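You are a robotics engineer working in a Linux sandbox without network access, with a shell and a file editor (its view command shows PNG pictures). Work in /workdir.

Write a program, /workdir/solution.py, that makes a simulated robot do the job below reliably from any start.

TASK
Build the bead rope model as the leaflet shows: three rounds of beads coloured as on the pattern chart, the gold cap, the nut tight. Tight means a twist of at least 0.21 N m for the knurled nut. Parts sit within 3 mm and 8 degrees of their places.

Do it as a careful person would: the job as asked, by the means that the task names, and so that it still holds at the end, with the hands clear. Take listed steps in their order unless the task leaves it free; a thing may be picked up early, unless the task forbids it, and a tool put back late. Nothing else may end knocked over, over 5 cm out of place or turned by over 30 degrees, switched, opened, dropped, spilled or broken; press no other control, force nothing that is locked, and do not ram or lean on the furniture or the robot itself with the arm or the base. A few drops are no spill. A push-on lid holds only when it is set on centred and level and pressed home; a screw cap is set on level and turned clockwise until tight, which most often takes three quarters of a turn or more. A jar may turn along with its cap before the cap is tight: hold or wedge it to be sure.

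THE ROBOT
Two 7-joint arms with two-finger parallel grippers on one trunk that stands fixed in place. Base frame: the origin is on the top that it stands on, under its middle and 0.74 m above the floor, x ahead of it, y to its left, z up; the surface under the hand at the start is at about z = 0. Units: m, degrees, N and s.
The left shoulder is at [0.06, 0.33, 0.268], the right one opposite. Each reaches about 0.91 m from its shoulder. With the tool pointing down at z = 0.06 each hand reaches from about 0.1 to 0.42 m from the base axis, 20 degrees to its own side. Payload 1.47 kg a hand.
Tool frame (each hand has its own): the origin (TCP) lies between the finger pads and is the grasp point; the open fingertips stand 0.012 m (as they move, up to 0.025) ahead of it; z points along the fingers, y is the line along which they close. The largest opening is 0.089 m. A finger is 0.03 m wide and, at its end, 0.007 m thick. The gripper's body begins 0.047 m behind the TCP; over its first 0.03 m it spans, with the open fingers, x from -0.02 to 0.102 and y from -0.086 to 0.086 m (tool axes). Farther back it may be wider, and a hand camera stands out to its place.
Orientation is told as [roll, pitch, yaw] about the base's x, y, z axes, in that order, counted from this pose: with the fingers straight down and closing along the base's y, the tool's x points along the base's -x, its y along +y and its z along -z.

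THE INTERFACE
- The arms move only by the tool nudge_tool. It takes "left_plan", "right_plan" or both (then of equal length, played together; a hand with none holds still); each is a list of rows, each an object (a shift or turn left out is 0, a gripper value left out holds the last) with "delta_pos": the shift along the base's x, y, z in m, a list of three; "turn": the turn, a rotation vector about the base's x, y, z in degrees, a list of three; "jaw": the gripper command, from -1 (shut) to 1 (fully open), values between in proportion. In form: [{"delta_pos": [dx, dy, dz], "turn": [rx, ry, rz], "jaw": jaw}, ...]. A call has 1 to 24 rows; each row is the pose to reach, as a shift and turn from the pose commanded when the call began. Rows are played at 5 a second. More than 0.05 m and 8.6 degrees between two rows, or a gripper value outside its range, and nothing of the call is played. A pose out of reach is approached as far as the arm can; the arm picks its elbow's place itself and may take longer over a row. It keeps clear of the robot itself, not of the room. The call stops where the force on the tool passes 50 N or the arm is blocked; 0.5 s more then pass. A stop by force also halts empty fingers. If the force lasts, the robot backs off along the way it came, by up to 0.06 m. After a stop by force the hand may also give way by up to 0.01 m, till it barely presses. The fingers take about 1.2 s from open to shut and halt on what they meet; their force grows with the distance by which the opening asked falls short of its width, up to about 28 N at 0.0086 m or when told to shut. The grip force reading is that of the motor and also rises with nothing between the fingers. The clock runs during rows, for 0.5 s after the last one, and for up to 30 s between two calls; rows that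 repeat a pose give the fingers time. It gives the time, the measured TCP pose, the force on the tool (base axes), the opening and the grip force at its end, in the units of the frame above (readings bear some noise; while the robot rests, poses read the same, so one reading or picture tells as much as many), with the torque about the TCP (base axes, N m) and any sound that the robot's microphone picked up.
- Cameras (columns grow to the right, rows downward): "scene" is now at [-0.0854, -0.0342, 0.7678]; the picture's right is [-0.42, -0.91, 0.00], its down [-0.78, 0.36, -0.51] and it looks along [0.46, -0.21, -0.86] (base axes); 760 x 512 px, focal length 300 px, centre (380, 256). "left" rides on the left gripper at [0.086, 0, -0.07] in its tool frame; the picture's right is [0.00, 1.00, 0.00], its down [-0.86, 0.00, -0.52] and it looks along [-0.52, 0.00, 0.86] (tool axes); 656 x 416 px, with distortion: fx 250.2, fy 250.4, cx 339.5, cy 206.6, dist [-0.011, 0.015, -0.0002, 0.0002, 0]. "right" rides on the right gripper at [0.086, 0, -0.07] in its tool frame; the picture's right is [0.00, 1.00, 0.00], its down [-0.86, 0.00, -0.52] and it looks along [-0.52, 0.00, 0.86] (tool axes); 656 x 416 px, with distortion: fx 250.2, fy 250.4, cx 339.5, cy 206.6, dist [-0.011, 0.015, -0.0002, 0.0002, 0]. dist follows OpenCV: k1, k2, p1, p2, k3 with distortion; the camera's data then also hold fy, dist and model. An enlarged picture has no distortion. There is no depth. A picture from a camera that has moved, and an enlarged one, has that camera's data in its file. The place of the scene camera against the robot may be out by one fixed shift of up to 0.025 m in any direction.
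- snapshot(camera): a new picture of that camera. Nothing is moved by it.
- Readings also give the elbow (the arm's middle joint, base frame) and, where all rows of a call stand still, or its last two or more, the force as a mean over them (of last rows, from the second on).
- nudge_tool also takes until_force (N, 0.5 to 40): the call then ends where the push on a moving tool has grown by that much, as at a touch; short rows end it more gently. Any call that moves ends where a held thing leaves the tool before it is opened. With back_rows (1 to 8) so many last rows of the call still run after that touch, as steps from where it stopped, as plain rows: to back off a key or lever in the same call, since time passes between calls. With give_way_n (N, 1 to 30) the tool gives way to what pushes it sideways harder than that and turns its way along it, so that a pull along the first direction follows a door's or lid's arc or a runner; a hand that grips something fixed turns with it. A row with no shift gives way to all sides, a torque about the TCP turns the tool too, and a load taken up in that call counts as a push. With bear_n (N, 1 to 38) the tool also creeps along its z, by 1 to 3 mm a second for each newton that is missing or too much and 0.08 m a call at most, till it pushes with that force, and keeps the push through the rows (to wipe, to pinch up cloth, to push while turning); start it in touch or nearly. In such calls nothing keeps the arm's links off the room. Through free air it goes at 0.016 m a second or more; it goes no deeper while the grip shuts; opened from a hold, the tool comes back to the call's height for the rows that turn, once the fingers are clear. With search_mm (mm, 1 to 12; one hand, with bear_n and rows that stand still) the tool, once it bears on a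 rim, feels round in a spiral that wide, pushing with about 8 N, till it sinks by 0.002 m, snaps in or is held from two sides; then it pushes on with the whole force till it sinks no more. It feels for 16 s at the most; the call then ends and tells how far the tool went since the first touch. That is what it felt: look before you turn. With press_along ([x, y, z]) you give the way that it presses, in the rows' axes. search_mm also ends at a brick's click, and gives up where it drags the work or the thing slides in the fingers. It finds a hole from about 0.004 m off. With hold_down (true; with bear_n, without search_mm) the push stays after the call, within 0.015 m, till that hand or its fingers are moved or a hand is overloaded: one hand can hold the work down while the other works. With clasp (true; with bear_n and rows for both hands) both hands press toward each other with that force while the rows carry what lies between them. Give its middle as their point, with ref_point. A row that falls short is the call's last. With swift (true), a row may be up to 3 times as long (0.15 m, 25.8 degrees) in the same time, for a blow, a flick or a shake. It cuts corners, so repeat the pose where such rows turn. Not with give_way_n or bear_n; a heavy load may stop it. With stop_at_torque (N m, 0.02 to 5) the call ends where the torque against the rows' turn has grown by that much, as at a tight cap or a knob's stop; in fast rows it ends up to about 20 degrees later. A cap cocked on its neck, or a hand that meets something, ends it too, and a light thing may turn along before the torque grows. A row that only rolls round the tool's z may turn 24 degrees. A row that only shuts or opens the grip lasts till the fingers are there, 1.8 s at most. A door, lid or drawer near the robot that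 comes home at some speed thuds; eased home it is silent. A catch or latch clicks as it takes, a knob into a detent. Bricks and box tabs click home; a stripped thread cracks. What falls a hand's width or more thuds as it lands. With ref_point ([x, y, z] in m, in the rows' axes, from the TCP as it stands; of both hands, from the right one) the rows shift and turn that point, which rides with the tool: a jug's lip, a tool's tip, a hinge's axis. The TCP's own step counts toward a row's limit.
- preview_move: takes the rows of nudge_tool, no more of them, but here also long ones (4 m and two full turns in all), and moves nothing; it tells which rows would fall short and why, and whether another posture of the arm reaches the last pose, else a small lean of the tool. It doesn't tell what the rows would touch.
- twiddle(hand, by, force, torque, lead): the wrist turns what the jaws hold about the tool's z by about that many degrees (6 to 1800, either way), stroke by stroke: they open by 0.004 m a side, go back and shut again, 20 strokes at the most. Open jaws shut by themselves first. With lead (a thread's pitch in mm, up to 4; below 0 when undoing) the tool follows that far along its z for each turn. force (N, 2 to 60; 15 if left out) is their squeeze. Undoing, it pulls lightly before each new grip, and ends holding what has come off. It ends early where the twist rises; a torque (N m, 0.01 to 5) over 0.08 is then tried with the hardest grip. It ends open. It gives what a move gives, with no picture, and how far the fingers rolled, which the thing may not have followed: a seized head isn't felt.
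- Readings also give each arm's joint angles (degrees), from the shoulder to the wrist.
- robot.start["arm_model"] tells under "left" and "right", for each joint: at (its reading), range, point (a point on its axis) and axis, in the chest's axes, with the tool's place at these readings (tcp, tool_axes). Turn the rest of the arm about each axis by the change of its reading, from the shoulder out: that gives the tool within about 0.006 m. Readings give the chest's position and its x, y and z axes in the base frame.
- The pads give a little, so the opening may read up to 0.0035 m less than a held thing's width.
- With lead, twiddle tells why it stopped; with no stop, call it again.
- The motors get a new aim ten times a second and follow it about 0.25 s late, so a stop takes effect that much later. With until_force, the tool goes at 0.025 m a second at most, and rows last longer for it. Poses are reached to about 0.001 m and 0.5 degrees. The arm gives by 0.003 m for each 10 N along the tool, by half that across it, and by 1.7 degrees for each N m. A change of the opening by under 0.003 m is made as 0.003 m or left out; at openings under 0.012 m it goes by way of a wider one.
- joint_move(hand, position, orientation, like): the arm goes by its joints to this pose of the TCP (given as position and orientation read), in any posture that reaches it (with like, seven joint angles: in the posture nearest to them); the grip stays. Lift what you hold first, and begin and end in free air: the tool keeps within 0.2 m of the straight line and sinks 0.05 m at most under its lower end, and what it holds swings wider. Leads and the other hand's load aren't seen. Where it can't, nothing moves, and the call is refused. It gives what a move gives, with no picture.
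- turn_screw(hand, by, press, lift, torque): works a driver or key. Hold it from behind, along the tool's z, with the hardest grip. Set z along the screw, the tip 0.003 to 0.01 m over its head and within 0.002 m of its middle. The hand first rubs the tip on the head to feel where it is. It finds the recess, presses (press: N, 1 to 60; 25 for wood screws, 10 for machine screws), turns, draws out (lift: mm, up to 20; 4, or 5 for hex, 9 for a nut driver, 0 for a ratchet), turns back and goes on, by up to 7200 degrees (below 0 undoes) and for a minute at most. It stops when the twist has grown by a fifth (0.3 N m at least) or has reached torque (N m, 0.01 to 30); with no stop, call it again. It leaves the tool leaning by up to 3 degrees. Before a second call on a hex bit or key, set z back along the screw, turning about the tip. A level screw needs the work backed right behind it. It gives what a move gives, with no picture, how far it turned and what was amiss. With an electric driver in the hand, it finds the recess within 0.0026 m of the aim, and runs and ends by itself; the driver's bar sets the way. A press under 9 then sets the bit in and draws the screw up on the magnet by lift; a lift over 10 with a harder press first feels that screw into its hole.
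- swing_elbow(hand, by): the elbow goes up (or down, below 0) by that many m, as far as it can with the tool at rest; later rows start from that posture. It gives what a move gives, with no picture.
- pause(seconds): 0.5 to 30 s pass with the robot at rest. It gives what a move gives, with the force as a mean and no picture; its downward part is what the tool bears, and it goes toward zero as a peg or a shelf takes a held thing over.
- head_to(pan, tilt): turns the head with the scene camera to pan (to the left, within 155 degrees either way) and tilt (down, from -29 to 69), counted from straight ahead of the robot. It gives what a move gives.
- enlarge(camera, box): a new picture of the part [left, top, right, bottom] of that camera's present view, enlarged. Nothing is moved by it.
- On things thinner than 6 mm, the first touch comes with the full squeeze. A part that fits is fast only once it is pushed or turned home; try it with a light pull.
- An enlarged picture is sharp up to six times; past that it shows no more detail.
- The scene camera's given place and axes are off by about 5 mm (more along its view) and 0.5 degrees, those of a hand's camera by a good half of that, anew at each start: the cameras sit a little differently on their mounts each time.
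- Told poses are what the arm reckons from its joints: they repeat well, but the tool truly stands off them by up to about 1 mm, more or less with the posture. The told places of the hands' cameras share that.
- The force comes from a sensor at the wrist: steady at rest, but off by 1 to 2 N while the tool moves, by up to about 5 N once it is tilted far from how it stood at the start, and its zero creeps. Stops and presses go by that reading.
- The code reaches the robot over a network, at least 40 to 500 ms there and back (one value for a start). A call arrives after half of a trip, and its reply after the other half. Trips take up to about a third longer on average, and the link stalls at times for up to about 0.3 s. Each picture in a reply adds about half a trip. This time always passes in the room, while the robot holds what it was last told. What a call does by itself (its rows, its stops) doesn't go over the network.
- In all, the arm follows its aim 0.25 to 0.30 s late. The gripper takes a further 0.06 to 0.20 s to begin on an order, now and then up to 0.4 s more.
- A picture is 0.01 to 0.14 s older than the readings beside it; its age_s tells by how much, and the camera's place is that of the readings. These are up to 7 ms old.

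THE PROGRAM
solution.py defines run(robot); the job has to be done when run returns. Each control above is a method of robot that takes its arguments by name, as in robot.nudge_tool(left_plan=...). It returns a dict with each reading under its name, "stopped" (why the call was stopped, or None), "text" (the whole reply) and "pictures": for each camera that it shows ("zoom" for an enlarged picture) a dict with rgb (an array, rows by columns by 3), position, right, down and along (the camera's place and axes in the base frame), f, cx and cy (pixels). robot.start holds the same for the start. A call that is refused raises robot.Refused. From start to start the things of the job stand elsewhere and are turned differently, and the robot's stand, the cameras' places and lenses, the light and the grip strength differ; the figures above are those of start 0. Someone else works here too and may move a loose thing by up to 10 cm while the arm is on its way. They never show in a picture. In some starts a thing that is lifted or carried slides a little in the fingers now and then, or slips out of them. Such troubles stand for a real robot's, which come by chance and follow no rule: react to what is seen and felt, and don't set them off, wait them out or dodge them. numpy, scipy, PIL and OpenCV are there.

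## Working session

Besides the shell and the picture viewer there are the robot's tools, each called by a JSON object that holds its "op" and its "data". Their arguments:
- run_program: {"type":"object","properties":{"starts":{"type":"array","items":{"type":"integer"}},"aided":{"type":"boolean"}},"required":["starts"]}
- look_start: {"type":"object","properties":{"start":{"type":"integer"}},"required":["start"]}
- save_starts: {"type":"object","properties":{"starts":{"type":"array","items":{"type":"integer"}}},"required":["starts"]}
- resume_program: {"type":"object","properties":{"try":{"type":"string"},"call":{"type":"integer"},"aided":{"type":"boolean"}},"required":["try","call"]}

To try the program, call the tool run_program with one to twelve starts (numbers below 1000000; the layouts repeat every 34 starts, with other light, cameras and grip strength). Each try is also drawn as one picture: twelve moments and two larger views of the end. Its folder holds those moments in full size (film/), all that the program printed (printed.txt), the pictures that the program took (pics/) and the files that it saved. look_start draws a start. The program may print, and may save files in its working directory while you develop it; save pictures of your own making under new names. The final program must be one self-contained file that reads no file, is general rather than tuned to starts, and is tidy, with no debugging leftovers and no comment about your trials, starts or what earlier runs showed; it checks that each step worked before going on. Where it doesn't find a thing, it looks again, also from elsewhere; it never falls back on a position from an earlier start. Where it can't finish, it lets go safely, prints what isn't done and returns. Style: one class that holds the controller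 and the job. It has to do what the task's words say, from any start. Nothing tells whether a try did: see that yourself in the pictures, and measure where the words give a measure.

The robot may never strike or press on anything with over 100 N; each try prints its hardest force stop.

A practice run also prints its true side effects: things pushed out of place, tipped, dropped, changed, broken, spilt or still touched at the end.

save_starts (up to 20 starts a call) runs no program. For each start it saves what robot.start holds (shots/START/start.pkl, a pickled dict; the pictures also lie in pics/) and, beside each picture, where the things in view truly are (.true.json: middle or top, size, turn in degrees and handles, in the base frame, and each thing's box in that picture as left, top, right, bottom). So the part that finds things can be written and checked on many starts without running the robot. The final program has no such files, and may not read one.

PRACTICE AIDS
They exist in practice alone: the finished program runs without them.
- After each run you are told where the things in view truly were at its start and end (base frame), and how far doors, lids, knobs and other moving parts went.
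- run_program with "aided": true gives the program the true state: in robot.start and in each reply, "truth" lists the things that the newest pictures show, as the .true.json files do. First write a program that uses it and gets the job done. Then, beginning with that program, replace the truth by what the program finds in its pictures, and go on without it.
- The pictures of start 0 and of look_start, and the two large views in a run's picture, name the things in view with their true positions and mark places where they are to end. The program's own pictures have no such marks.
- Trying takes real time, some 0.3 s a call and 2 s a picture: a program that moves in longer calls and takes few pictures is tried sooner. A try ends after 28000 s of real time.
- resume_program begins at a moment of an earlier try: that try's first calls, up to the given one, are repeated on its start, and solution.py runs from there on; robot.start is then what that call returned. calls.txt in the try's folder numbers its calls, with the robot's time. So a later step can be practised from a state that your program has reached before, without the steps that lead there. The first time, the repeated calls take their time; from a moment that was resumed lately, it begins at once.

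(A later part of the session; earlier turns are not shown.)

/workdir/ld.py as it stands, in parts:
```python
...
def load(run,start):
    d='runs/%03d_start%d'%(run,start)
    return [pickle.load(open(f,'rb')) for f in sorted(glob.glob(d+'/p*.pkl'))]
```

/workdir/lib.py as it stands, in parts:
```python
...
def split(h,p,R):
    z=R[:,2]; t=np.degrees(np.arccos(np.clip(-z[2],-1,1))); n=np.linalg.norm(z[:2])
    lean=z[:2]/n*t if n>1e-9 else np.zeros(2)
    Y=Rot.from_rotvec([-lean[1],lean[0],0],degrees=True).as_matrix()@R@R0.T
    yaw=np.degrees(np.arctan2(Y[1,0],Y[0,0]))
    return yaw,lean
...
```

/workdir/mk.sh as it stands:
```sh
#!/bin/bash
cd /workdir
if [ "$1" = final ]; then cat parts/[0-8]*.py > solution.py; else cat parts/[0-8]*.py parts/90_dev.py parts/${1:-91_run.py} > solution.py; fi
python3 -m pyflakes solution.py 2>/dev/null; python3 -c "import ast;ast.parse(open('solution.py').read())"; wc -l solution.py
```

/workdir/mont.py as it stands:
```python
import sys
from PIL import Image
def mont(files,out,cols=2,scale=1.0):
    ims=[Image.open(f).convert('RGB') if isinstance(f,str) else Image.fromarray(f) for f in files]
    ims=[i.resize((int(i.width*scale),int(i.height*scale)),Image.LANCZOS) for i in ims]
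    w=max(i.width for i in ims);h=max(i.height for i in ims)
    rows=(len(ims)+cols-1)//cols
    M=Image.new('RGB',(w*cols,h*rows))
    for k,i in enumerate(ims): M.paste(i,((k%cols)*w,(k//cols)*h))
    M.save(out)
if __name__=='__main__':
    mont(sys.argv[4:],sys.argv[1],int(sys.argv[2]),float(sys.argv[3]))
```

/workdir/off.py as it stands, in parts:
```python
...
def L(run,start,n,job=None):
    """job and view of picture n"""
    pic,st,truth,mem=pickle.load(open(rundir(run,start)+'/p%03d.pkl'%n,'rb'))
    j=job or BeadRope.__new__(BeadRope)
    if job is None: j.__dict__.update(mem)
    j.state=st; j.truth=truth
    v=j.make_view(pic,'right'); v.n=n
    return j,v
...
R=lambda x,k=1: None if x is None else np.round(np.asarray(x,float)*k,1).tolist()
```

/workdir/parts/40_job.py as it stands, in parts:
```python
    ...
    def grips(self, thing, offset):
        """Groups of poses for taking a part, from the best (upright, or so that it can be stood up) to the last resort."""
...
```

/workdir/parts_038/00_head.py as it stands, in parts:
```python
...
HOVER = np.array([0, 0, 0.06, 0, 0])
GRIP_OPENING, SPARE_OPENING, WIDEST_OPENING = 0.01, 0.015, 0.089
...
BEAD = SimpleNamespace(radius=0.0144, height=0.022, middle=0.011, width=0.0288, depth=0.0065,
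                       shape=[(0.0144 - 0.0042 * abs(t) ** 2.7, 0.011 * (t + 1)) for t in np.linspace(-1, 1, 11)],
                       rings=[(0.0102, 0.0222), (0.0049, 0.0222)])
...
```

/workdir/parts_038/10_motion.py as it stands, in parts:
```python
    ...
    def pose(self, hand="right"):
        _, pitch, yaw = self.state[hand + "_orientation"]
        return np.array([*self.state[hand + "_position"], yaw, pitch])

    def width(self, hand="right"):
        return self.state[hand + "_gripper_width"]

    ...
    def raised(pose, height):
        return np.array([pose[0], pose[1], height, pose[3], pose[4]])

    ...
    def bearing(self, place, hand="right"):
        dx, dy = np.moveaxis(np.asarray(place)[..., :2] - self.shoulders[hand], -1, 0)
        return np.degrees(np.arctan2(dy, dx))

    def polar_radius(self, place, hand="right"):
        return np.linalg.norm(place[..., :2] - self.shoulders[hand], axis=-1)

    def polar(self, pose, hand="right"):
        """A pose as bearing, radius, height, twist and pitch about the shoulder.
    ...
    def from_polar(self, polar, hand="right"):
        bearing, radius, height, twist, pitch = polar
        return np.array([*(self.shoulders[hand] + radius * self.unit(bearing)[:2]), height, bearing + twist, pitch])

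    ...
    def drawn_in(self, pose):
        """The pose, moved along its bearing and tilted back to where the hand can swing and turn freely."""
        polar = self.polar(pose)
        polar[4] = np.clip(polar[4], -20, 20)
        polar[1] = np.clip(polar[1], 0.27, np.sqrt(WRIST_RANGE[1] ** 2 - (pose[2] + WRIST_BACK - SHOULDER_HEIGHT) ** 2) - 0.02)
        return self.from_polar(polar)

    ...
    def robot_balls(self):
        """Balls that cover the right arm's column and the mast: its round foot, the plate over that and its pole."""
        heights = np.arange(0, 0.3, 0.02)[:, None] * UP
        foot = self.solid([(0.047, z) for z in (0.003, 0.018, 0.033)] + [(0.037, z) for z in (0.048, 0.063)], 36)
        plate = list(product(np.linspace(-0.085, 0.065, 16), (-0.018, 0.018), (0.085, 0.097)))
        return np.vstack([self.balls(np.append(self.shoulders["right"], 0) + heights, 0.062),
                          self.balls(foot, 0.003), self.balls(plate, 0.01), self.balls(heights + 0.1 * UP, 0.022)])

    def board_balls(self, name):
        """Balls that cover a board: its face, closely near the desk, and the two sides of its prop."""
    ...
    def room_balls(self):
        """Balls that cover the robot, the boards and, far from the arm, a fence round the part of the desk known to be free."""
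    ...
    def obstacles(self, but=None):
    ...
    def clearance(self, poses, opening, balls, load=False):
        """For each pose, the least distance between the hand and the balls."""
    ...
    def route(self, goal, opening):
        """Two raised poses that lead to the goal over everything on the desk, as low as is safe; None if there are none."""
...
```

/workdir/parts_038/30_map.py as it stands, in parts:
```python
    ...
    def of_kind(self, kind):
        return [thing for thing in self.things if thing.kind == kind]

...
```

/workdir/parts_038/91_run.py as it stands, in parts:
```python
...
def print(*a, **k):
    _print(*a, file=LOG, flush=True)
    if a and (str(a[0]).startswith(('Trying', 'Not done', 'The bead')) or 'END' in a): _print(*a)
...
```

```bash
cd /workdir && sed -n 283,376p solution.py; cat parts/90_dev.py parts/91_run.py; cat off.py t49.py t26.py
```

```text
        plate = list(product(np.linspace(-0.085, 0.065, 16), (-0.018, 0.018), (0.085, 0.097)))
        return np.vstack([self.balls(np.append(self.shoulders["right"], 0) + heights, 0.062),
                          self.balls(foot, 0.003), self.balls(plate, 0.01), self.balls(heights + 0.1 * UP, 0.022)])

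    def board_balls(self, name):
        """Balls that cover a board: its face, closely near the desk, and the two sides of its prop."""
        def face(half, count, heights):
            return self.board_points(self.boards[name], np.array(list(product(np.linspace(-half, half, count), heights))))

        half, back = BOARDS[name][0] / 2, self.unit(self.boards[name][2] + 90)
        sides = face(half - 0.008, 2, np.linspace(0, BOARD_HEIGHT, 12))
        depths = (BOARD_DEPTH - 0.6 * sides[:, 2:]) * np.linspace(0.2, 1, 8)
        return np.vstack([self.balls(face(half, int(half / 0.004), np.arange(0, 0.05, 0.004)), 0.002),
                          self.balls(face(half, int(half / 0.01), np.linspace(0.06, BOARD_HEIGHT, 13)), 0.008),
                          self.balls(sides[:, None] + depths[..., None] * back, 0.008)])

    def room_balls(self):
        """Balls that cover the robot, the boards and, far from the arm, a fence round the part of the desk known to be free."""
        balls = [self.robot_balls()]
        known = [self.shoulders["right"], np.zeros(2)] + [thing.place[:2] for thing in self.things] + self.visited
        if self.stand is not None:
            known += list(self.stand_points()[:, :2])
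        for name in self.boards:
            balls.append(self.board_balls(name))
            known += list(self.board_corners(name)[:, :2])
        corners = (np.array(known)[:, None] + 0.125 * self.unit(np.arange(0, 360, 15.0))[:, :2]).reshape(-1, 2)
        corners = corners[ConvexHull(corners).vertices]
        fence = np.concatenate([np.linspace(a, b, int(np.linalg.norm(b - a) / 0.03) + 1, endpoint=False)
                                for a, b in zip(corners, np.roll(corners, -1, 0))])
        fence = fence[self.polar_radius(fence) > FREE_RADIUS]
        balls += [self.balls(np.column_stack([fence, np.full(len(fence), z)]), 0.04) for z in np.arange(0.02, 0.45, 0.06)]
        return np.vstack(balls)

    def obstacles(self, but=None):
        balls = [self.room_balls()] + ([] if self.stand is None else [self.stand_balls()])
        for thing in self.things:
            foot = thing.place * [1, 1, 0]
            if thing.kind == "cap":
                balls.append(self.balls(foot + self.solid([(CAP.radius - 0.007, 0.007)], 18), 0.008))
            if thing is not but:
                balls.append(self.balls(foot + UP * PARTS[thing.kind].middle, PARTS[thing.kind].width / 2 + 0.001))
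        return np.vstack(balls)

    def clearance(self, poses, opening, balls, load=False):
        """For each pose, the least distance between the hand and the balls."""
        face, tip = opening / 2, self.fingertip(opening)
        boxes = [(-0.016, 0.016, face, face + 0.008 + 0.41 * back, tip - back - 0.005, tip - back)
                 for back in np.arange(0, 0.04, 0.005)]
        boxes += [(-0.019, 0.019, 0.01, face + 0.022, tip - 0.05, tip - 0.04),
                  (-0.02, 0.02, 0.01, face + 0.042, -0.09, tip - 0.05),
                  (-0.02, 0.02, -0.05, 0.05, -0.077, -0.047), (-0.04, 0.04, -0.055, 0.055, -0.17, -0.077),
                  (-0.046, 0.046, -0.046, 0.046, -0.3, -0.17), (0.0, 0.11, -0.02, 0.02, -0.13, -0.055)]
        if load:
            radius = PARTS[self.held.kind].radius
            x, _, z = self.held.middle
            boxes.append((x - radius, x + radius, -radius, radius, z, z + PARTS[self.held.kind].middle))
        low, high = np.array(boxes)[:, ::2], np.array(boxes)[:, 1::2]
        gaps = []
        for pose in poses:
            axes = self.axes_of(pose)
            local = (balls[:, :3] - pose[:3]) @ axes
            near = (np.hypot(local[:, 0], local[:, 1]) < 0.14 + balls[:, 3]) & (local[:, 2] < 0.08 + balls[:, 3])
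            local = local[near, None]
            local[..., 1] = np.abs(local[..., 1])
            outside = np.linalg.norm(np.maximum(np.maximum(low - local, local - high), 0), axis=2)
            gaps.append((outside - balls[near, 3:]).min(initial=0.025))
        return np.array(gaps)

    def route(self, goal, opening):
        """Two raised poses that lead to the goal over everything on the desk, as low as is safe; None if there are none."""
        def gates(pose, height):
            polar = self.polar(self.drawn_in(self.raised(pose, max(height, pose[2]))))
            shifts = [(0, 0), (15, 0), (30, 0)] if polar[0] > 55 else [(0, 0), (5, 0), (0, 0.6 * (polar[1] - 0.35))]
            return [self.from_polar(polar - [aside, inward, 0, 0, 0]) for aside, inward in shifts]

        start, balls, load = self.pose(), self.obstacles(), self.held is not None
        needed = min(0.012, self.clearance(np.array([start, goal]), opening, balls, load).min() - 0.003)
        best, least = None, min(needed, 0.005)
        for height in TRAVEL_HEIGHTS:
            for ways in product(gates(start, height), gates(goal, height)):
                gap = self.clearance(self.path([*ways, goal], step=0.02), opening, balls, load).min()
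                if gap > needed:
                    return ways
                if gap > least:
                    best, least = ways, gap
        return best
    # ------------------------------------------------------------------ pictures

    def lens_of(self, picture, hand):
        """A hand camera's place and axes in the tool frame, with its focal length, centre and size."""
        place, axes = self.tool(hand)
        facing = Rotation.from_matrix(np.array([picture[name] for name in ("right", "down", "along")]).T).as_matrix()
        return SimpleNamespace(place=(picture["position"] - place) @ axes, axes=axes.T @ facing, f=picture["f"],
                               centre=np.array([picture["cx"], picture["cy"]]), size=np.array(picture["rgb"].shape[1::-1]))


# ---------------- development tail
import pickle, time, traceback, copy
np.set_printoptions(precision=4, suppress=True, linewidth=200)
T0 = time.time()
class Cut(Exception): pass
class Dev(BeadRope):
    n = 0
    truth = None
    quiet = ()
    def log(self, *a):
        print('%6.1f' % self.state['time_s'], *a)
    def memory(self):
        return {k: copy.deepcopy(v) for k, v in self.__dict__.items() if k not in ('robot', 'state')}
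    def order(self, control, **kw):
        r = super().order(control, **kw)
        if control == 'twiddle' or r.get('stopped') or r.get('sound') or 'short' in r['text'] or 'heard' in r['text'] or 'sound' in r['text']:
            self.log('REPLY', control, str(r.get('stopped'))[:90], r.get('sound'), '|', ' / '.join(l for l in r['text'].split('\n') if not l.startswith(('left_', 'right_j', 'right_e', 'right_o', 'right_f', 'stopped in', 'right joints', 'chest', 'time_s', 'head', 'truth')))[:600])
        return r
    def make_view(self, picture, hand='right'):
        self.n += 1
        st = {k: v for k, v in self.state.items() if k not in ('pictures', 'arm_model', 'text', 'truth')}
        pickle.dump((picture, st, self.truth, self.memory()), open('p%03d.pkl' % self.n, 'wb'))
        v = super().make_view(picture, hand); v.n = self.n
        return v
    def true(self, name, near):
        c = [t for t in self.truth or [] if name in t['name']]
        if not c: return None
        t = min(c, key=lambda t: np.linalg.norm(np.array(t['centre']) - near))
        return np.array(t['centre']), t['yaw'], t['tilt']

class Spy:
    def __init__(self, robot):
        self._r = robot; self.start = robot.start; self.Refused = robot.Refused; self.job = None; self.count = 0
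    def __getattr__(self, name):
        f = getattr(self._r, name)
        def g(**kw):
            if self.count > 2200 or time.time() - T0 > 2400: raise Cut('dev limit')
            r = f(**kw); self.count += 1
            if name in ('snapshot', 'enlarge'): self.job.truth = r.get('truth')
            return r
        return g

def wrap(name, show):
    f = getattr(BeadRope, name)
    def g(self, *a, **kw):
        r = f(self, *a, **kw)
        s = show(self, r, *a, **kw)
        if s is not None: self.log('c%d p%d' % (self.robot.count, self.n), name, s)
        return r
    setattr(Dev, name, g)
R = lambda x, k=1: None if x is None else np.round(np.asarray(x, float) * k, 1).tolist()

LOG = open('log.txt', 'w')
_print = print
def print(*a, **k):
    _print(*a, file=LOG, flush=True)
    if a and (str(a[0]).startswith(('Trying', 'Not done', 'The bead')) or 'END' in a): _print(*a)
wrap('calibrate', lambda s, r: (R(s.mount['right'][:3], 1e3), R(np.degrees(s.mount['right'][3:])), s.stand))
wrap('survey', lambda s, r: ([''.join(c[0] for c in x) for x in s.plan], s.stand, s.boards, len(s.things)))
wrap('plan_grip', lambda s, r, *a: 'NONE' if r is None else (r[0].kind, R(r[0].place[:2], 1e3), R(s.polar(r[1])[3:]), [round(float(w[2]), 2) for w in r[2]], a[1]))
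wrap('take', lambda s, r, *a: (s.width(), s.held and R(s.held.middle, 1e3)))
wrap('fit_resting', lambda s, r, v, t: 'NONE' if r is None else (round(float(getattr(r, 'share', 0) or r.match), 2), R((r.middle - t.place)[:2], 1e3), R(r.axis)))
wrap('in_reach', lambda s, r, w: None if r else (R(s.polar(w[-1])[[0,3,4]]), R(s.polar(w[-1])[1],1e3)))
def fh(s, r, v):
    p, A = s.tool(); t = s.true(s.held.kind, p + A @ s.held.middle)
    out = ['NONE'] if r is None else [round(r.share, 2), R(r.middle, 1e3), R(np.degrees(r.axis[:2]))]
    if t and np.linalg.norm(t[0] - p) < 0.04: out += ['true', R((t[0] - p) @ A, 1e3), t[2]]
    return out
wrap('fit_held', fh)
wrap('fit_stand', lambda s, r, *a, **k: 'NONE' if r is None else R(r, [1e3, 1e3, 1]))
wrap('lower', lambda s, r, pin, yaw, h, f: (pin, R([h, r], 1e3), s.state['right_wrist_force']))
def sa(s, r, kind, middle, view):
    fit = s.fit_part(view, kind, middle, UP, np.eye(3)[[0, 1, 2, 0, 1]], [0.001, 0.001, 0.001, 2, 2], (6, 3, 2))
    return bool(r), kind, round(fit.share, 2), R(fit.middle - middle, 1e3), R(np.degrees(fit.axis[:2]))
wrap('seen_at', sa)
wrap('turn_nut', lambda s, r, d, z: (round(r, 2), R(s.pose()[:3] - s.pin_foot(None), 1e3), R(s.polar(s.pose())[3]), s.state['right_wrist_force'], s.width(), int(time.time() - T0)))
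wrap('grip_nut', lambda s, r, *a: (R(s.pose()[:3] - s.pin_foot(None), 1e3), r['right_wrist_force'], r['right_ft_torque'], s.state['right_wrist_force'], s.width(), int(time.time() - T0)))
wrap('right_posture', lambda s, r: None if abs(s.state['right_joint angles'][2]) < 18 else ('LEFT', s.state['right_joint angles']))
wrap('confirm', lambda s, r, t: (r, s.filled))
for name in ('look_round', 'measure_stand', 'put_down', 'recover', 'unwind'): wrap(name, lambda s, r, *a: (len(s.things), R(s.stand, [1e3, 1e3, 1])))
def run(robot):
    spy = Spy(robot); job = spy.job = Dev(spy)
    try:
        job.build()
        job.finish()
    except Exception:
        print('Trying CRASH', traceback.format_exc(limit=-3))
    pickle.dump(job.memory(), open('end.mem', 'wb')); job.log('END', int(time.time() - T0), 's real, calls', spy.count, job.filled, job.capped, job.nut_on, job.is_tight(), R(job.torques, 100))
import numpy as np, cv2, time, json, pickle, glob, copy, sys
from mont import mont
exec(''.join(open(f).read() for f in sorted(glob.glob('/workdir/parts/[0-8]*.py'))))
np.set_printoptions(precision=4,suppress=True,linewidth=200)
def rundir(run,start): return '/workdir/runs/%03d_start%d'%(run,start)
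def L(run,start,n,job=None):
    """job and view of picture n"""
    pic,st,truth,mem=pickle.load(open(rundir(run,start)+'/p%03d.pkl'%n,'rb'))
    j=job or BeadRope.__new__(BeadRope)
    if job is None: j.__dict__.update(mem)
    j.state=st; j.truth=truth
    v=j.make_view(pic,'right'); v.n=n
    return j,v
def count(run,start): return len(glob.glob(rundir(run,start)+'/p*.pkl'))
def u8(v,g=1): return np.uint8(np.clip(np.maximum(v.rgb,0)**g*255,0,255))
def dots(im,P,c=(0,0,255),r=1):
    for p in np.reshape(P,(-1,2)):
        if abs(p).max()<3000: cv2.circle(im,(int(round(p[0])),int(round(p[1]))),r,c,-1)
    return im
def label(im,t):
    cv2.putText(im,str(t),(4,18),0,0.6,(0,0,0),3); cv2.putText(im,str(t),(4,18),0,0.6,(255,255,255),1); return im
R=lambda x,k=1: None if x is None else np.round(np.asarray(x,float)*k,1).tolist()
from off import *
from PIL import Image
def png_view(j,path):
    pic=json.load(open(path+'.json')); pic['rgb']=np.array(Image.open(path+'.png').convert('RGB'))
    pic['position']=np.array(pic['position'])
    lens=j.lenses['right']; F=Rotation.from_matrix(np.array([pic[k] for k in('right','down','along')]).T).as_matrix()
    A=F@lens.axes.T; p=pic['position']-A@lens.place
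    j.state=dict(j.state,right_position=p,right_orientation=Rotation.from_matrix(A@FINGERS_DOWN).as_euler('xyz',degrees=True),right_gripper_width=0.044)
    return j.make_view(pic)
if __name__=='__main__':
    j,_=L(35,22,60)
    for n in ('095','124','152'):
        v=png_view(j,'runs/034_start22/pics/%s_right'%n)
        m=np.float32(j.masks(v)['teal'][-1]); P=np.array([0.344,-0.284,BLOB_HEIGHT])
        print(n,[round(float(j.sample(m,j.project(v,P+j.solid([(r*BEAD.radius,0)],12))).mean()),2) for r in (0.5,0.7,0.8,0.9,1.0)],[R(s.place,1e3) for s in j.detect(v) if s.kind=='teal'])
    c=j.project(v,P).astype(int); s=np.s_[c[1]-25:c[1]+25,c[0]-25:c[0]+25]
    Image.fromarray(np.hstack([u8(v)[s],np.uint8(255*np.dstack([m]*3)[s])])).resize((800,400),0).save('v/a.png')
from off import *
run,start,n0,n1=map(int,sys.argv[1:5]); P=np.array([float(sys.argv[5]),float(sys.argv[6]),0.013]); kind=sys.argv[7]
ims=[]
for n in range(n0,n1+1):
    j,v=L(run,start,n); c=j.project(v,P)
    if not j.unmasked(v,c,v.fingers*0): continue
    r=0.06*j.scale(v,P); M=np.array([[110/r,0,110-c[0]*110/r],[0,110/r,110-c[1]*110/r]])
    im=cv2.warpAffine(u8(v,0.9),M,(220,220),flags=cv2.INTER_CUBIC)
    for mask,col in ((j.blind_mask(v),(255,0,0)),(np.uint8(j.masks(v)[kind][-1]),(0,255,0))):
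        m=cv2.warpAffine(mask,M,(220,220),flags=cv2.INTER_NEAREST)
        cv2.drawContours(im,cv2.findContours(m,cv2.RETR_LIST,cv2.CHAIN_APPROX_NONE)[0],-1,col,1)
    d=[s for s in j.detect(v) if np.linalg.norm(s.place-P)<0.03]
    ims.append(label(im,'%d %s'%(n,[s.kind for s in d])))
ims=ims[:18]
mont(ims,sys.argv[8],6,1)
```

```bash
cd /workdir && wc -l runs/039_start32/calls.txt && cut -c1-150 runs/039_start32/calls.txt | head -20; python3 - <<'E'
import json,glob,numpy as np
for f in sorted(glob.glob('runs/039_start32/pics/*.json'), key=lambda s:int(s.split('/')[-1].split('_')[0])):
    j=json.load(open(f))
    n=f.split('/')[-1]
    if 'right' in n:
        p=j.get('position'); print(n[:-5], np.round(p,3), end=' | ')
E
```

```text
852 runs/039_start32/calls.txt
1 2.9 s nudge_tool
2 5.0 s nudge_tool
3 5.3 s snapshot
4 7.9 s nudge_tool
5 8.2 s snapshot
6 10.8 s nudge_tool
7 11.1 s snapshot
8 13.7 s nudge_tool
9 14.0 s snapshot
10 16.6 s nudge_tool
11 16.9 s snapshot
12 19.6 s nudge_tool
13 19.9 s snapshot
14 24.5 s nudge_tool
15 26.3 s nudge_tool
16 27.4 s nudge_tool
17 27.7 s snapshot
18 29.2 s pause
19 29.5 s enlarge
20 30.9 s nudge_tool
000_right [ 0.332 -0.486  0.382] | 003_right [ 0.348 -0.318  0.43 ] | 006_right [ 0.426 -0.357  0.43 ] | 009_right [ 0.496 -0.308  0.429] | 011_right [ 0.49  -0.221  0.43 ] | 014_right [ 0.412 -0.185  0.429] | 016_right [ 0.342 -0.233  0.43 ] | 021_right [ 0.412 -0.237  0.269] | 029_right [ 0.531 -0.238  0.27 ] | 036_right [ 0.531 -0.35   0.27 ] | 043_right [ 0.417 -0.356  0.27 ] | 057_right [ 0.392 -0.283  0.26 ] | 061_right [ 0.391 -0.284  0.159] | 098_right [ 0.353 -0.196  0.259] | 102_right [ 0.34  -0.198  0.159] | 135_right [ 0.504 -0.222  0.259] | 138_right [ 0.504 -0.222  0.158] | 174_right [ 0.409 -0.392  0.259] | 177_right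 [ 0.358 -0.383  0.159] | 208_right [ 0.352 -0.341  0.26 ] | 211_right [ 0.353 -0.341  0.158] | 242_right [ 0.591 -0.324  0.259] | 245_right [ 0.591 -0.324  0.158] | 277_right [ 0.373 -0.165  0.26 ] | 280_right [ 0.374 -0.165  0.159] | 315_right [ 0.38  -0.4    0.259] | 318_right [ 0.379 -0.4    0.159] | 350_right [ 0.35  -0.172  0.26 ] | 353_right [ 0.35  -0.172  0.158] | 384_right [0.361 0.016 0.259] | 387_right [0.362 0.016 0.159] | 422_right [ 0.609 -0.362  0.26 ] | 425_right [ 0.608 -0.362  0.159] | 455_right [ 0.442 -0.585  0.259] | 458_right [ 0.442 -0.585  0.159] | 488_right [ 0.71  -0.47   0.259] | 491_right [ 0.736 -0.472  0.161] | 522_right [ 0.36  -0.119  0.243] | 525_right [ 0.294 -0.166  0.145] | 558_right [ 0.479 -0.506  0.259] | 561_right [ 0.48  -0.506  0.159] | 589_right [ 0.354 -0.336  0.267] | 594_right [ 0.348 -0.319  0.43 ] | 596_right [ 0.426 -0.356  0.429] | 598_right [ 0.497 -0.308  0.43 ] | 600_right [ 0.49  -0.222  0.429] | 602_right [ 0.411 -0.184  0.429] | 604_right [ 0.341 -0.232  0.429] | 606_right [ 0.341 -0.232  0.429] | 613_right [ 0.342 -0.234  0.43 ] | 616_right [ 0.413 -0.184  0.429] | 618_right [ 0.49  -0.222  0.429] | 620_right [ 0.497 -0.308  0.429] | 622_right [ 0.426 -0.356  0.43 ] | 624_right [ 0.348 -0.319  0.429] | 626_right [ 0.348 -0.319  0.429] | 633_right [ 0.348 -0.318  0.43 ] | 635_right [ 0.426 -0.356  0.429] | 637_right [ 0.497 -0.308  0.43 ] | 639_right [ 0.491 -0.221  0.429] | 641_right [ 0.414 -0.184  0.43 ] | 643_right [ 0.341 -0.234  0.429] | 645_right [ 0.341 -0.234  0.429] | 653_right [ 0.341 -0.233  0.429] | 655_right [ 0.413 -0.185  0.43 ] | 657_right [ 0.49  -0.221  0.429] | 659_right [ 0.497 -0.307  0.43 ] | 661_right [ 0.427 -0.356  0.43 ] | 663_right [ 0.348 -0.319  0.43 ] | 668_right [ 0.731 -0.266  0.274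] | 671_right [ 0.731 -0.267  0.177] | 702_right [ 0.025 -0.107  0.26 ] | 705_right [ 0.017 -0.151  0.159] | 738_right [ 0.277 -0.024  0.227] | 741_right [ 0.221 -0.102  0.127] | 758_right [ 0.413 -0.229  0.26 ] | 761_right [ 0.412 -0.23   0.158] | 791_right [0.292 0.11  0.26 ] | 794_right [0.292 0.111 0.177] | 828_right [ 0.584 -0.493  0.26 ] | 831_right [ 0.583 -0.492  0.158] | 915_right [ 0.543 -0.246  0.269] | 
```

```bash
cd /workdir && ./mk.sh && cat t28.py t36.py
```

```text
1725 solution.py
# offline: grips + routes for beads round the mast, the column, the stand and far out
from off import *
run,start,n=map(int,sys.argv[1:4])
j,v=L(run,start,n); j.not_found=0
j.things=[]; S=900
im=np.full((1000,1100,3),255,np.uint8)
px=lambda p:(int((0.3-p[1])*S+50),int((0.9-p[0])*S+50))
for b in j.obstacles():
    if b[2]<0.04: cv2.circle(im,px(b),max(1,int(b[3]*S)),(180,180,180),1)
rng=np.random.default_rng(0)
pts=[np.array([0,0,0])+r*j.unit(a) for r in (0.075,0.09,0.11) for a in np.arange(-100,60,20.)]+[np.array([0.06,-0.33,0])+r*j.unit(a) for r in (0.095,0.12,0.2) for a in np.arange(-30,120,30.)]
pts+=[j.pin_foot(None)+r*j.unit(a) for r in (0.083,0.11) for a in np.arange(0,360,30.)]+[np.array([0.06,-0.33,0])+r*j.unit(a) for r in (0.72,0.77,0.8) for a in (-20.,-10.)]
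for p in pts:
    for k,axis in enumerate((UP,j.unit(rng.uniform(0,360)))):
        t=SimpleNamespace(kind='pink',place=p+0.012*UP,axis=axis); j.things=[t]; j.failed_grips=[]; j.held=None
        r=j.plan_grip([t],0.005,180)
        c=(255,0,0) if r is None else (0,160,0)
        q=np.array(px(p))+[12*k-6,0]
        cv2.circle(im,tuple(map(int,q)),5,c,-1)
        if r is not None and r[1][4]: cv2.putText(im,'%d'%r[1][4],(int(q[0])-12+10*k,int(q[1])+16-24*k),0,0.35,(0,0,0),1)
cv2.imwrite('v/a.png',im[...,::-1])
# offline: grips + routes for beads touching boards, stand
from off import *
run,start,n=map(int,sys.argv[1:4])
j,v=L(run,start,n); j.not_found=0
j.things=[]; S=1400
im=np.full((1100,1300,3),255,np.uint8)
px=lambda p:(int((0.3-p[1])*S+20),int((0.9-p[0])*S+20))
for b in j.obstacles():
    if b[2]<0.02: cv2.circle(im,px(b),max(1,int(b[3]*S)),(180,180,180),1)
rng=np.random.default_rng(0); pts=[]
for name,pose in j.boards.items():
    h=BOARDS[name][0]/2; o=pose*[1,1,0]; e=j.unit(pose[2]); nn=j.unit(pose[2]+90)
    pts+=[o+e*u-nn*d for u in np.arange(-h,h+0.001,0.035) for d in (0.009,0.03)]
    pts+=[o+e*s*(h+d)+nn*w for s in (-1,1) for w in (0.0,0.04,0.08,0.12) for d in (0.013,0.035)]
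pts+=[j.pin_foot(None)+r*j.unit(a) for r in (0.083,) for a in np.arange(0,360,20.)]
pts=[p for p in pts if np.linalg.norm(p[:2]-j.stand[:2])>0.082]
for p in pts:
    for k,axis in enumerate((j.unit(rng.uniform(0,360)),)):
        t=SimpleNamespace(kind='pink',place=p+0.012*UP,axis=axis); j.things=[t]; j.failed_grips=[]; j.held=None
        r=j.plan_grip([t],0.005,180)
        g=None if r is None else j.clearance([r[1]],0.044,j.obstacles(but=t))[0]
        c=(255,0,0) if r is None else (0,160,0) if g>0.003 else (240,160,0)
        q=np.array(px(p))
        cv2.circle(im,tuple(map(int,q)),5,c,-1)
        if r is not None: cv2.putText(im,'%d/%d'%(r[1][4],g*1e3),(int(q[0])-12,int(q[1])+16),0,0.35,(0,0,0),1)
cv2.imwrite(sys.argv[4],im[:900,:,::-1])
```

{"op": "run_program", "data": {"starts": [32,66,100,134], "aided": true}}

```text
start 32: the program ran to its end; ended at 1289 s after 797 calls; force stops 0; side effects: none; picture: runs/040_start32/film.png
truly, at the start (base frame, m): pin stand middle [0.474, -0.295, 0.068], turned 15.0 degrees; pink model bead middle [0.331, -0.214, 0.011], turned 175.0 degrees; yellow model bead middle [0.741, -0.382, 0.011], turned 157.0 degrees; teal model bead middle [0.637, -0.247, 0.011], turned -118.0 degrees; pink model bead middle [0.387, -0.089, 0.011], turned 38.0 degrees; yellow model bead middle [0.096, -0.101, 0.011], turned 56.0 degrees; teal model bead middle [0.636, -0.448, 0.011], turned -28.0 degrees; teal model bead middle [0.571, -0.504, 0.011], turned -127.0 degrees; pink model bead middle [0.157, -0.189, 0.011], turned 132.0 degrees; yellow model bead middle [0.565, -0.152, 0.011], turned -42.0 degrees; teal model bead middle [0.294, -0.12, 0.011], turned -7.0 degrees; pink model bead middle [0.372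, -0.429, 0.011], turned 70.0 degrees; yellow model bead middle [0.525, -0.544, 0.011], turned 132.0 degrees; yellow model bead middle [0.305, -0.449, 0.011], turned 133.0 degrees; teal model bead middle [0.689, -0.199, 0.011], turned -158.0 degrees; pink model bead middle [0.217, -0.219, 0.011], turned 19.0 degrees
truly, at the end (base frame, m): pin stand middle [0.474, -0.295, 0.068], turned 15.0 degrees; pink model bead middle [0.498, -0.318, 0.037], turned 175.0 degrees; yellow model bead middle [0.497, -0.319, 0.081], turned -160.0 degrees; teal model bead middle [0.465, -0.326, 0.037], turned -98.0 degrees; pink model bead middle [0.443, -0.303, 0.059], turned -14.0 degrees; yellow model bead middle [0.451, -0.272, 0.081], turned -24.0 degrees; teal model bead middle [0.451, -0.273, 0.059], turned -4.0 degrees; teal model bead middle [0.442, -0.304, 0.081], turned -119.0 degrees; pink model bead middle [0.465, -0.327, 0.081], turned -38.0 degrees; yellow model bead middle [0.443, -0.304, 0.037], turned -70.0 degrees; teal model bead middle [0.497, -0.319, 0.059], turned -18.0 degrees; pink model bead middle [0.451, -0.272, 0.037], turned 130.0 degrees; yellow model bead middle [0.466, -0.327, 0.059], turned -174.0 degrees; yellow model bead middle [0.482, -0.264, 0.059], turned -176.0 degrees; teal model bead middle [0.506, -0.287, 0.081], turned -88.0 degrees; pink model bead middle [0.483, -0.263, 0.081], turned -122.0 degrees
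Trying again: no teal part was found within reach
Trying again: no teal part was found within reach
The bead rope model is built and its nut is tight: it bore 0.57 N m.
1289.3 END 830 s real, calls 797 [3, 3, 3, 3, 3, 3] True True True [17.0, 29.0, 38.0, 23.0, 57.0]

start 66: the program ran to its end; ended at 784 s after 625 calls; force stops 0; side effects: none; picture: runs/040_start66/film.png
truly, at the start (base frame, m): pin stand middle [0.474, -0.295, 0.068], turned 15.0 degrees; pink model bead middle [0.331, -0.214, 0.011], turned 175.0 degrees; yellow model bead middle [0.741, -0.382, 0.011], turned 157.0 degrees; teal model bead middle [0.637, -0.247, 0.011], turned -118.0 degrees; pink model bead middle [0.387, -0.089, 0.011], turned 38.0 degrees; yellow model bead middle [0.096, -0.101, 0.011], turned 56.0 degrees; teal model bead middle [0.636, -0.448, 0.011], turned -28.0 degrees; teal model bead middle [0.571, -0.504, 0.011], turned -127.0 degrees; pink model bead middle [0.157, -0.189, 0.011], turned 132.0 degrees; yellow model bead middle [0.565, -0.152, 0.011], turned -42.0 degrees; teal model bead middle [0.294, -0.12, 0.011], turned -7.0 degrees; pink model bead middle [0.372, -0.429, 0.011], turned 70.0 degrees; yellow model bead middle [0.525, -0.544, 0.011], turned 132.0 degrees; yellow model bead middle [0.305, -0.449, 0.011], turned 133.0 degrees; teal model bead middle [0.689, -0.199, 0.011], turned -158.0 degrees; pink model bead middle [0.217, -0.219, 0.011], turned 19.0 degrees
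truly, at the end (base frame, m): pin stand middle [0.474, -0.295, 0.068], turned 15.0 degrees; pink model bead middle [0.497, -0.319, 0.037], turned 172.0 degrees; yellow model bead middle [0.497, -0.318, 0.081], turned -158.0 degrees; teal model bead middle [0.466, -0.328, 0.037], turned -97.0 degrees; pink model bead middle [0.441, -0.304, 0.059], turned -12.0 degrees; yellow model bead middle [0.096, -0.101, 0.011], turned 56.0 degrees; teal model bead middle [0.451, -0.272, 0.059], turned -1.0 degrees; teal model bead middle [0.443, -0.303, 0.081], turned -102.0 degrees; pink model bead middle [0.157, -0.189, 0.011], turned 132.0 degrees; yellow model bead middle [0.441, -0.304, 0.037], turned -49.0 degrees; teal model bead middle [0.497, -0.32, 0.059], turned -31.0 degrees; pink model bead middle [0.451, -0.272, 0.037], turned 122.0 degrees; yellow model bead middle [0.465, -0.328, 0.059], turned -171.0 degrees; yellow model bead middle [0.482, -0.264, 0.059], turned -175.0 degrees; teal model bead middle [0.689, -0.199, 0.011], turned -158.0 degrees; pink model bead middle [0.482, -0.263, 0.081], turned -127.0 degrees
Trying again: no teal part was found within reach
Trying again: no teal part was found within reach
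Trying again: no teal part was found within reach
Trying again: no teal part was found within reach
Trying again: no teal part was found within reach
Not done: round 3 of the beads, the gold cap, the nut on the rod, the nut tight
 783.3 END 341 s real, calls 625 [3, 2, 3, 2, 3, 2] False False False []

start 100: the program ran to its end; ended at 1307 s after 919 calls; force stops 0; side effects: none; picture: runs/040_start100/film.png
truly, at the start (base frame, m): pin stand middle [0.474, -0.295, 0.068], turned 15.0 degrees; pink model bead middle [0.331, -0.214, 0.011], turned 175.0 degrees; yellow model bead middle [0.741, -0.382, 0.011], turned 157.0 degrees; teal model bead middle [0.637, -0.247, 0.011], turned -118.0 degrees; pink model bead middle [0.387, -0.089, 0.011], turned 38.0 degrees; yellow model bead middle [0.096, -0.101, 0.011], turned 56.0 degrees; teal model bead middle [0.636, -0.448, 0.011], turned -28.0 degrees; teal model bead middle [0.571, -0.504, 0.011], turned -127.0 degrees; pink model bead middle [0.157, -0.189, 0.011], turned 132.0 degrees; yellow model bead middle [0.565, -0.152, 0.011], turned -42.0 degrees; teal model bead middle [0.294, -0.12, 0.011], turned -7.0 degrees; pink model bead middle [0.372, -0.429, 0.011], turned 70.0 degrees; yellow model bead middle [0.525, -0.544, 0.011], turned 132.0 degrees; yellow model bead middle [0.305, -0.449, 0.011], turned 133.0 degrees; teal model bead middle [0.689, -0.199, 0.011], turned -158.0 degrees; pink model bead middle [0.217, -0.219, 0.011], turned 19.0 degrees
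truly, at the end (base frame, m): pin stand middle [0.474, -0.295, 0.068], turned 15.0 degrees; pink model bead middle [0.497, -0.318, 0.037], turned 162.0 degrees; yellow model bead middle [0.466, -0.327, 0.059], turned 177.0 degrees; teal model bead middle [0.466, -0.327, 0.037], turned -97.0 degrees; pink model bead middle [0.443, -0.304, 0.059], turned -23.0 degrees; yellow model bead middle [0.498, -0.319, 0.081], turned 1.0 degrees; teal model bead middle [0.451, -0.273, 0.059], turned -2.0 degrees; teal model bead middle [0.442, -0.304, 0.081], turned -92.0 degrees; pink model bead middle [0.466, -0.327, 0.081], turned 87.0 degrees; yellow model bead middle [0.442, -0.304, 0.037], turned -102.0 degrees; teal model bead middle [0.497, -0.319, 0.059], turned -21.0 degrees; pink model bead middle [0.451, -0.272, 0.037], turned 120.0 degrees; yellow model bead middle [0.451, -0.272, 0.081], turned 130.0 degrees; yellow model bead middle [0.482, -0.264, 0.059], turned -180.0 degrees; teal model bead middle [0.506, -0.286, 0.081], turned -128.0 degrees; pink model bead middle [0.483, -0.263, 0.081], turned -118.0 degrees
Trying again: a part slipped out of the fingers
The bead rope model is built and its nut is tight: it bore 0.51 N m.
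1307.2 END 904 s real, calls 919 [3, 3, 3, 3, 3, 3] True True True [17.0, 22.0, 33.0, 33.0, 51.0]

start 134: the program ran to its end; ended at 1488 s after 800 calls; force stops 0; side effects: none; picture: runs/040_start134/film.png
truly, at the start (base frame, m): pin stand middle [0.474, -0.295, 0.068], turned 15.0 degrees; pink model bead middle [0.331, -0.214, 0.011], turned 175.0 degrees; yellow model bead middle [0.741, -0.382, 0.011], turned 157.0 degrees; teal model bead middle [0.637, -0.247, 0.011], turned -118.0 degrees; pink model bead middle [0.387, -0.089, 0.011], turned 38.0 degrees; yellow model bead middle [0.096, -0.101, 0.011], turned 56.0 degrees; teal model bead middle [0.636, -0.448, 0.011], turned -28.0 degrees; teal model bead middle [0.571, -0.504, 0.011], turned -127.0 degrees; pink model bead middle [0.157, -0.189, 0.011], turned 132.0 degrees; yellow model bead middle [0.565, -0.152, 0.011], turned -42.0 degrees; teal model bead middle [0.294, -0.12, 0.011], turned -7.0 degrees; pink model bead middle [0.372, -0.429, 0.011], turned 70.0 degrees; yellow model bead middle [0.525, -0.544, 0.011], turned 132.0 degrees; yellow model bead middle [0.305, -0.449, 0.011], turned 133.0 degrees; teal model bead middle [0.689, -0.199, 0.011], turned -158.0 degrees; pink model bead middle [0.217, -0.219, 0.011], turned 19.0 degrees
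truly, at the end (base frame, m): pin stand middle [0.474, -0.295, 0.068], turned 15.0 degrees; pink model bead middle [0.496, -0.319, 0.037], turned 175.0 degrees; yellow model bead middle [0.466, -0.327, 0.059], turned -166.0 degrees; teal model bead middle [0.466, -0.328, 0.037], turned -99.0 degrees; pink model bead middle [0.443, -0.304, 0.059], turned 6.0 degrees; yellow model bead middle [0.498, -0.319, 0.081], turned 5.0 degrees; teal model bead middle [0.451, -0.273, 0.059], turned -2.0 degrees; teal model bead middle [0.443, -0.304, 0.081], turned -103.0 degrees; yellow model bead middle [0.442, -0.304, 0.037], turned -54.0 degrees; teal model bead middle [0.497, -0.319, 0.059], turned -11.0 degrees; pink model bead middle [0.451, -0.272, 0.037], turned 113.0 degrees; yellow model bead middle [0.482, -0.264, 0.059], turned 176.0 degrees; yellow model bead middle [0.505, -0.287, 0.037], turned 179.0 degrees; teal model bead middle [0.507, -0.287, 0.081], turned -128.0 degrees; pink model bead middle [0.483, -0.264, 0.081], turned -125.0 degrees; yellow model bead middle [0.451, -0.272, 0.081], turned -112.0 degrees
The bead rope model is built and its nut is tight: it bore 0.55 N m.
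1488.2 END 910 s real, calls 800 [3, 3, 3, 3, 3, 3] True True True [16.0, 25.0, 35.0, 38.0, 55.0]
```

```bash
cd /workdir && tail -32 runs/040_start66/log.txt | cut -c1-220; grep survey runs/040_start*/log.txt | cut -c1-330; grep -n "plan_grip.*teal', \[6[89]" runs/040_start*/log.txt
```

```text
 651.4 c509 p102 take (0.0288, [-5.1, -0.0, 18.1])
 658.5 c515 p103 fit_held [0.84, [-4.1, 0.0, 17.3], [-0.9, -0.2], 'true', [-4.5, -0.1, 18.2], 0]
 658.5 c515 p103 fit_stand [474.0, -295.3, -45.3]
 668.1 c523 p104 fit_held [0.83, [-3.8, 0.0, 17.2], [-1.1, -0.1], 'true', [-3.9, 0.4, 18.7], 1]
 668.1 c523 p104 fit_stand [474.2, -295.5, -45.3]
 674.9 c528 p104 lower (4, [89.0, 89.7], [-0.7, 0.1, -0.1])
 678.8 c532 p105 fit_stand [473.8, -295.3, -45.3]
 678.8 c532 p105 seen_at (True, 'teal', 0.67, [0.5, 0.4, 2.1], [-0.6, -0.2])
 678.8 c532 p105 confirm (True, [3, 2, 3, 2, 2, 2])
 678.8 c532 p105 plan_grip NONE
Trying again: no teal part was found within reach
 680.4 c534 p106 recover (4, [473.8, -295.3, -45.3])
 698.5 c549 p112 look_round (5, [473.8, -295.3, -45.3])
 698.5 c549 p112 plan_grip NONE
Trying again: no teal part was found within reach
 700.2 c551 p113 recover (4, [473.8, -295.3, -45.3])
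 719.5 c568 p119 look_round (5, [473.8, -295.3, -45.3])
 719.5 c568 p119 plan_grip NONE
Trying again: no teal part was found within reach
 721.2 c570 p120 recover (4, [473.8, -295.3, -45.3])
 740.8 c587 p126 look_round (5, [473.8, -295.3, -45.3])
 740.8 c587 p126 plan_grip NONE
Trying again: no teal part was found within reach
 742.5 c589 p127 recover (4, [473.8, -295.3, -45.3])
 762.0 c606 p133 look_round (5, [473.8, -295.3, -45.3])
 762.0 c606 p133 plan_grip NONE
Trying again: no teal part was found within reach
 763.6 c608 p134 recover (4, [473.8, -295.3, -45.3])
 783.3 c625 p140 look_round (5, [473.8, -295.3, -45.3])
 783.3 c625 p140 plan_grip NONE
Not done: round 3 of the beads, the gold cap, the nut on the rod, the nut tight
 783.3 END 341 s real, calls 625 [3, 2, 3, 2, 3, 2] False False False []
runs/040_start100/log.txt:  50.3 c42 p15 survey (['pytpyt', 'tpytpy', 'ytpytp'], array([  0.4741,  -0.2956, -44.7531]), {'chart': array([  0.7664,  -0.3249, -39.4565]), 'leaflet': array([  0.5099,  -0.0019, -51.2509])}, 20)
runs/040_start134/log.txt:  70.0 c42 p15 survey (['pytpyt', 'tpytpy', 'ytpytp'], array([  0.473 ,  -0.2956, -45.0797]), {'chart': array([  0.7649,  -0.3255, -39.933 ]), 'leaflet': array([  0.5079,  -0.001 , -51.5411])}, 20)
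runs/040_start32/log.txt:  61.5 c43 p15 survey (['pytpyt', 'tpytpy', 'ytpytp'], array([  0.4745,  -0.2953, -44.4817]), {'chart': array([  0.7673,  -0.3245, -38.9101]), 'leaflet': array([  0.5082,  -0.0015, -50.9212])}, 20)
runs/040_start66/log.txt:  52.6 c42 p15 survey (['pytpyt', 'tpytpy', 'ytpytp'], array([  0.4738,  -0.2954, -45.3003]), {'chart': array([  0.7658,  -0.3273, -39.7076]), 'leaflet': array([  0.5107,  -0.0006, -51.7705])}, 20)
runs/040_start100/log.txt:191: 741.1 c580 p115 plan_grip ('teal', [688.1, -198.3], [200.2, 30.0], [0.19, 0.19], np.float64(-0.005))
runs/040_start134/log.txt:175: 889.3 c527 p105 plan_grip ('teal', [687.5, -200.3], [200.2, 30.0], [0.19, 0.19], np.float64(-0.005))
runs/040_start32/log.txt:183: 824.1 c569 p119 plan_grip ('teal', [689.1, -198.2], [110.6, 10.0], [0.36, 0.19], np.float64(-0.005))
```

View /workdir/runs/040_start66/film.png

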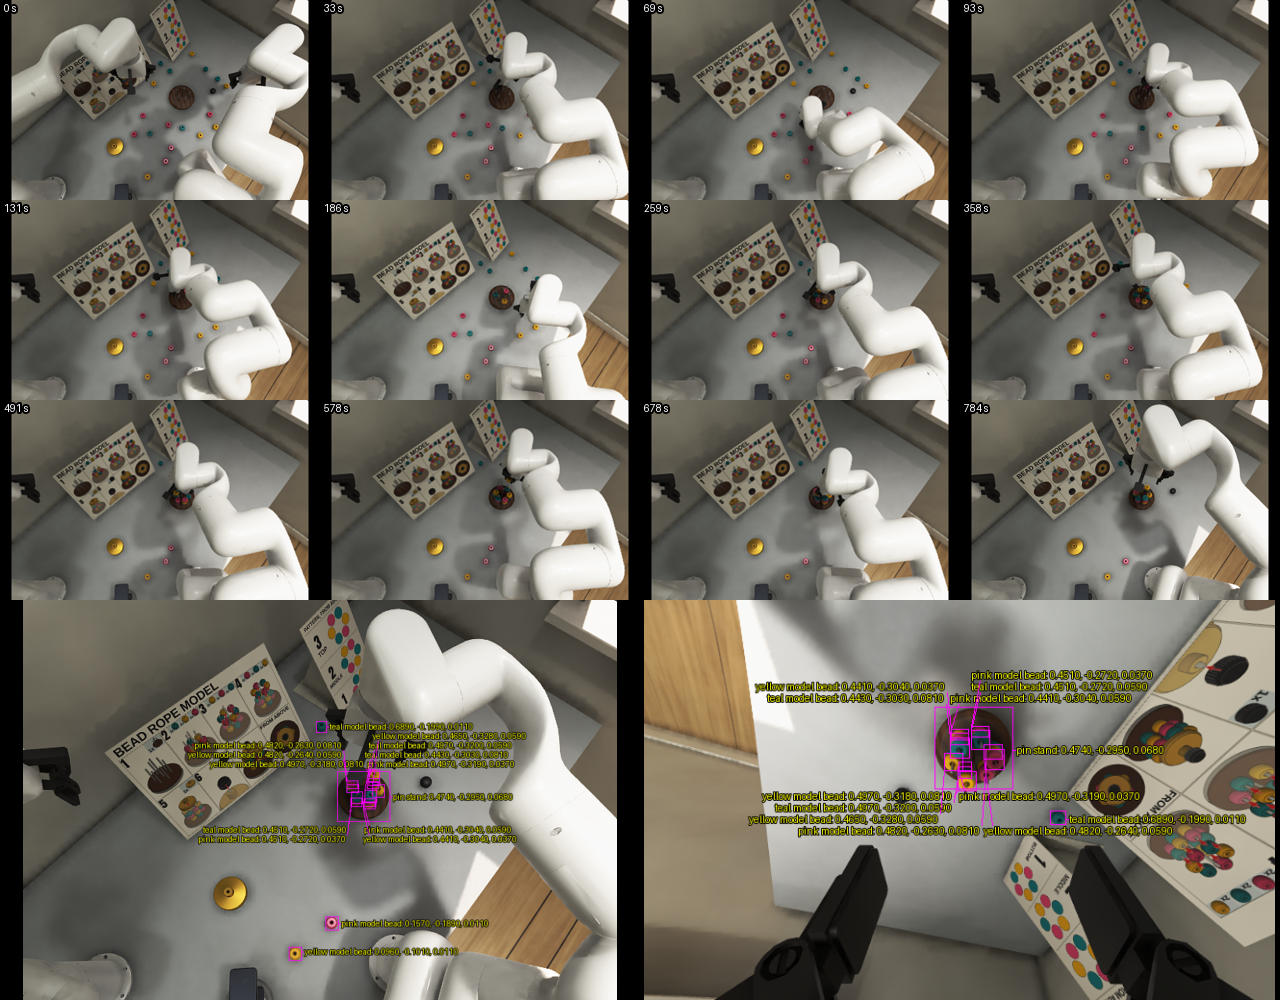

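```bash
cd /workdir && cat > t50.py <<'E'
from off import *
j,v=L(40,66,140)
print(R(j.pose(),[1e3,1e3,1e3,1,1]), j.width())
t=j.of_kind('teal')[0]; print(t.place, j.polar_radius(t.place), j.bearing(t.place))
op=BEAD.width+SPARE_OPENING
names={'robot':j.robot_balls(),'chart':j.board_balls('chart'),'leaflet':j.board_balls('leaflet')}
allb=j.room_balls(); names['fence']=allb[allb[:,3]==0.04]
for g,poses in enumerate(j.grips(t,-0.005)):
    gaps=j.clearance(poses,op,j.obstacles(but=t))
    print('group',g,len(poses),'ok',(gaps>0.003).sum())
    for p,gap in list(zip(poses,gaps))[:400]:
        if gap>0.003 and g<5:
            hv=j.clearance([p+HOVER],op,j.obstacles())[0]
            r=j.route(p+HOVER,op)
            pol=j.polar(j.drawn_in(j.raised(p,0.19)))
            way=j.from_polar(pol)
            print('  ',R(j.polar(p)[3:]),'gap',R(gap,1e3),'hover',R(hv,1e3),'route',r is not None,'gate',R(pol[1],1e3),{k:R(j.clearance([way],op,b)[0],1e3) for k,b in names.items()})
E
python3 t50.py
```

```text
[420.2, -269.9, 360.4, -25.8, -0.1] 0.0888Traceback (most recent call last):
  File "/workdir/t50.py", line 4, in <module>
    t=j.of_kind('teal')[0]; print(t.place, j.polar_radius(t.place), j.bearing(t.place))
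      ~~~~~~~~~~~~~~~~~^^^
IndexError: list index out of range
```

```bash
cd /workdir && sed -i 's/^t=j.of_kind.*/j.things+=[s for s in j.detect(v) if s.kind=="teal"]; t=j.of_kind("teal")[0]; print(t.place, j.polar_radius(t.place), j.bearing(t.place))/' t50.py && python3 t50.py
```

```text
[420.2, -269.9, 360.4, -25.8, -0.1] 0.0888
[ 0.689  -0.1993  0.012 ] 0.6423968662008025 11.739792813783087
group 0 32 ok 0
group 1 64 ok 0
group 2 64 ok 1
   [100.1, 10.0] gap 3.1 hover 8.2 route True gate 642.7 {'robot': 25.0, 'chart': 19.3, 'leaflet': 25.0, 'fence': 25.0}
group 3 46 ok 0
group 4 42 ok 0
group 5 24 ok 0
group 6 308 ok 0
```

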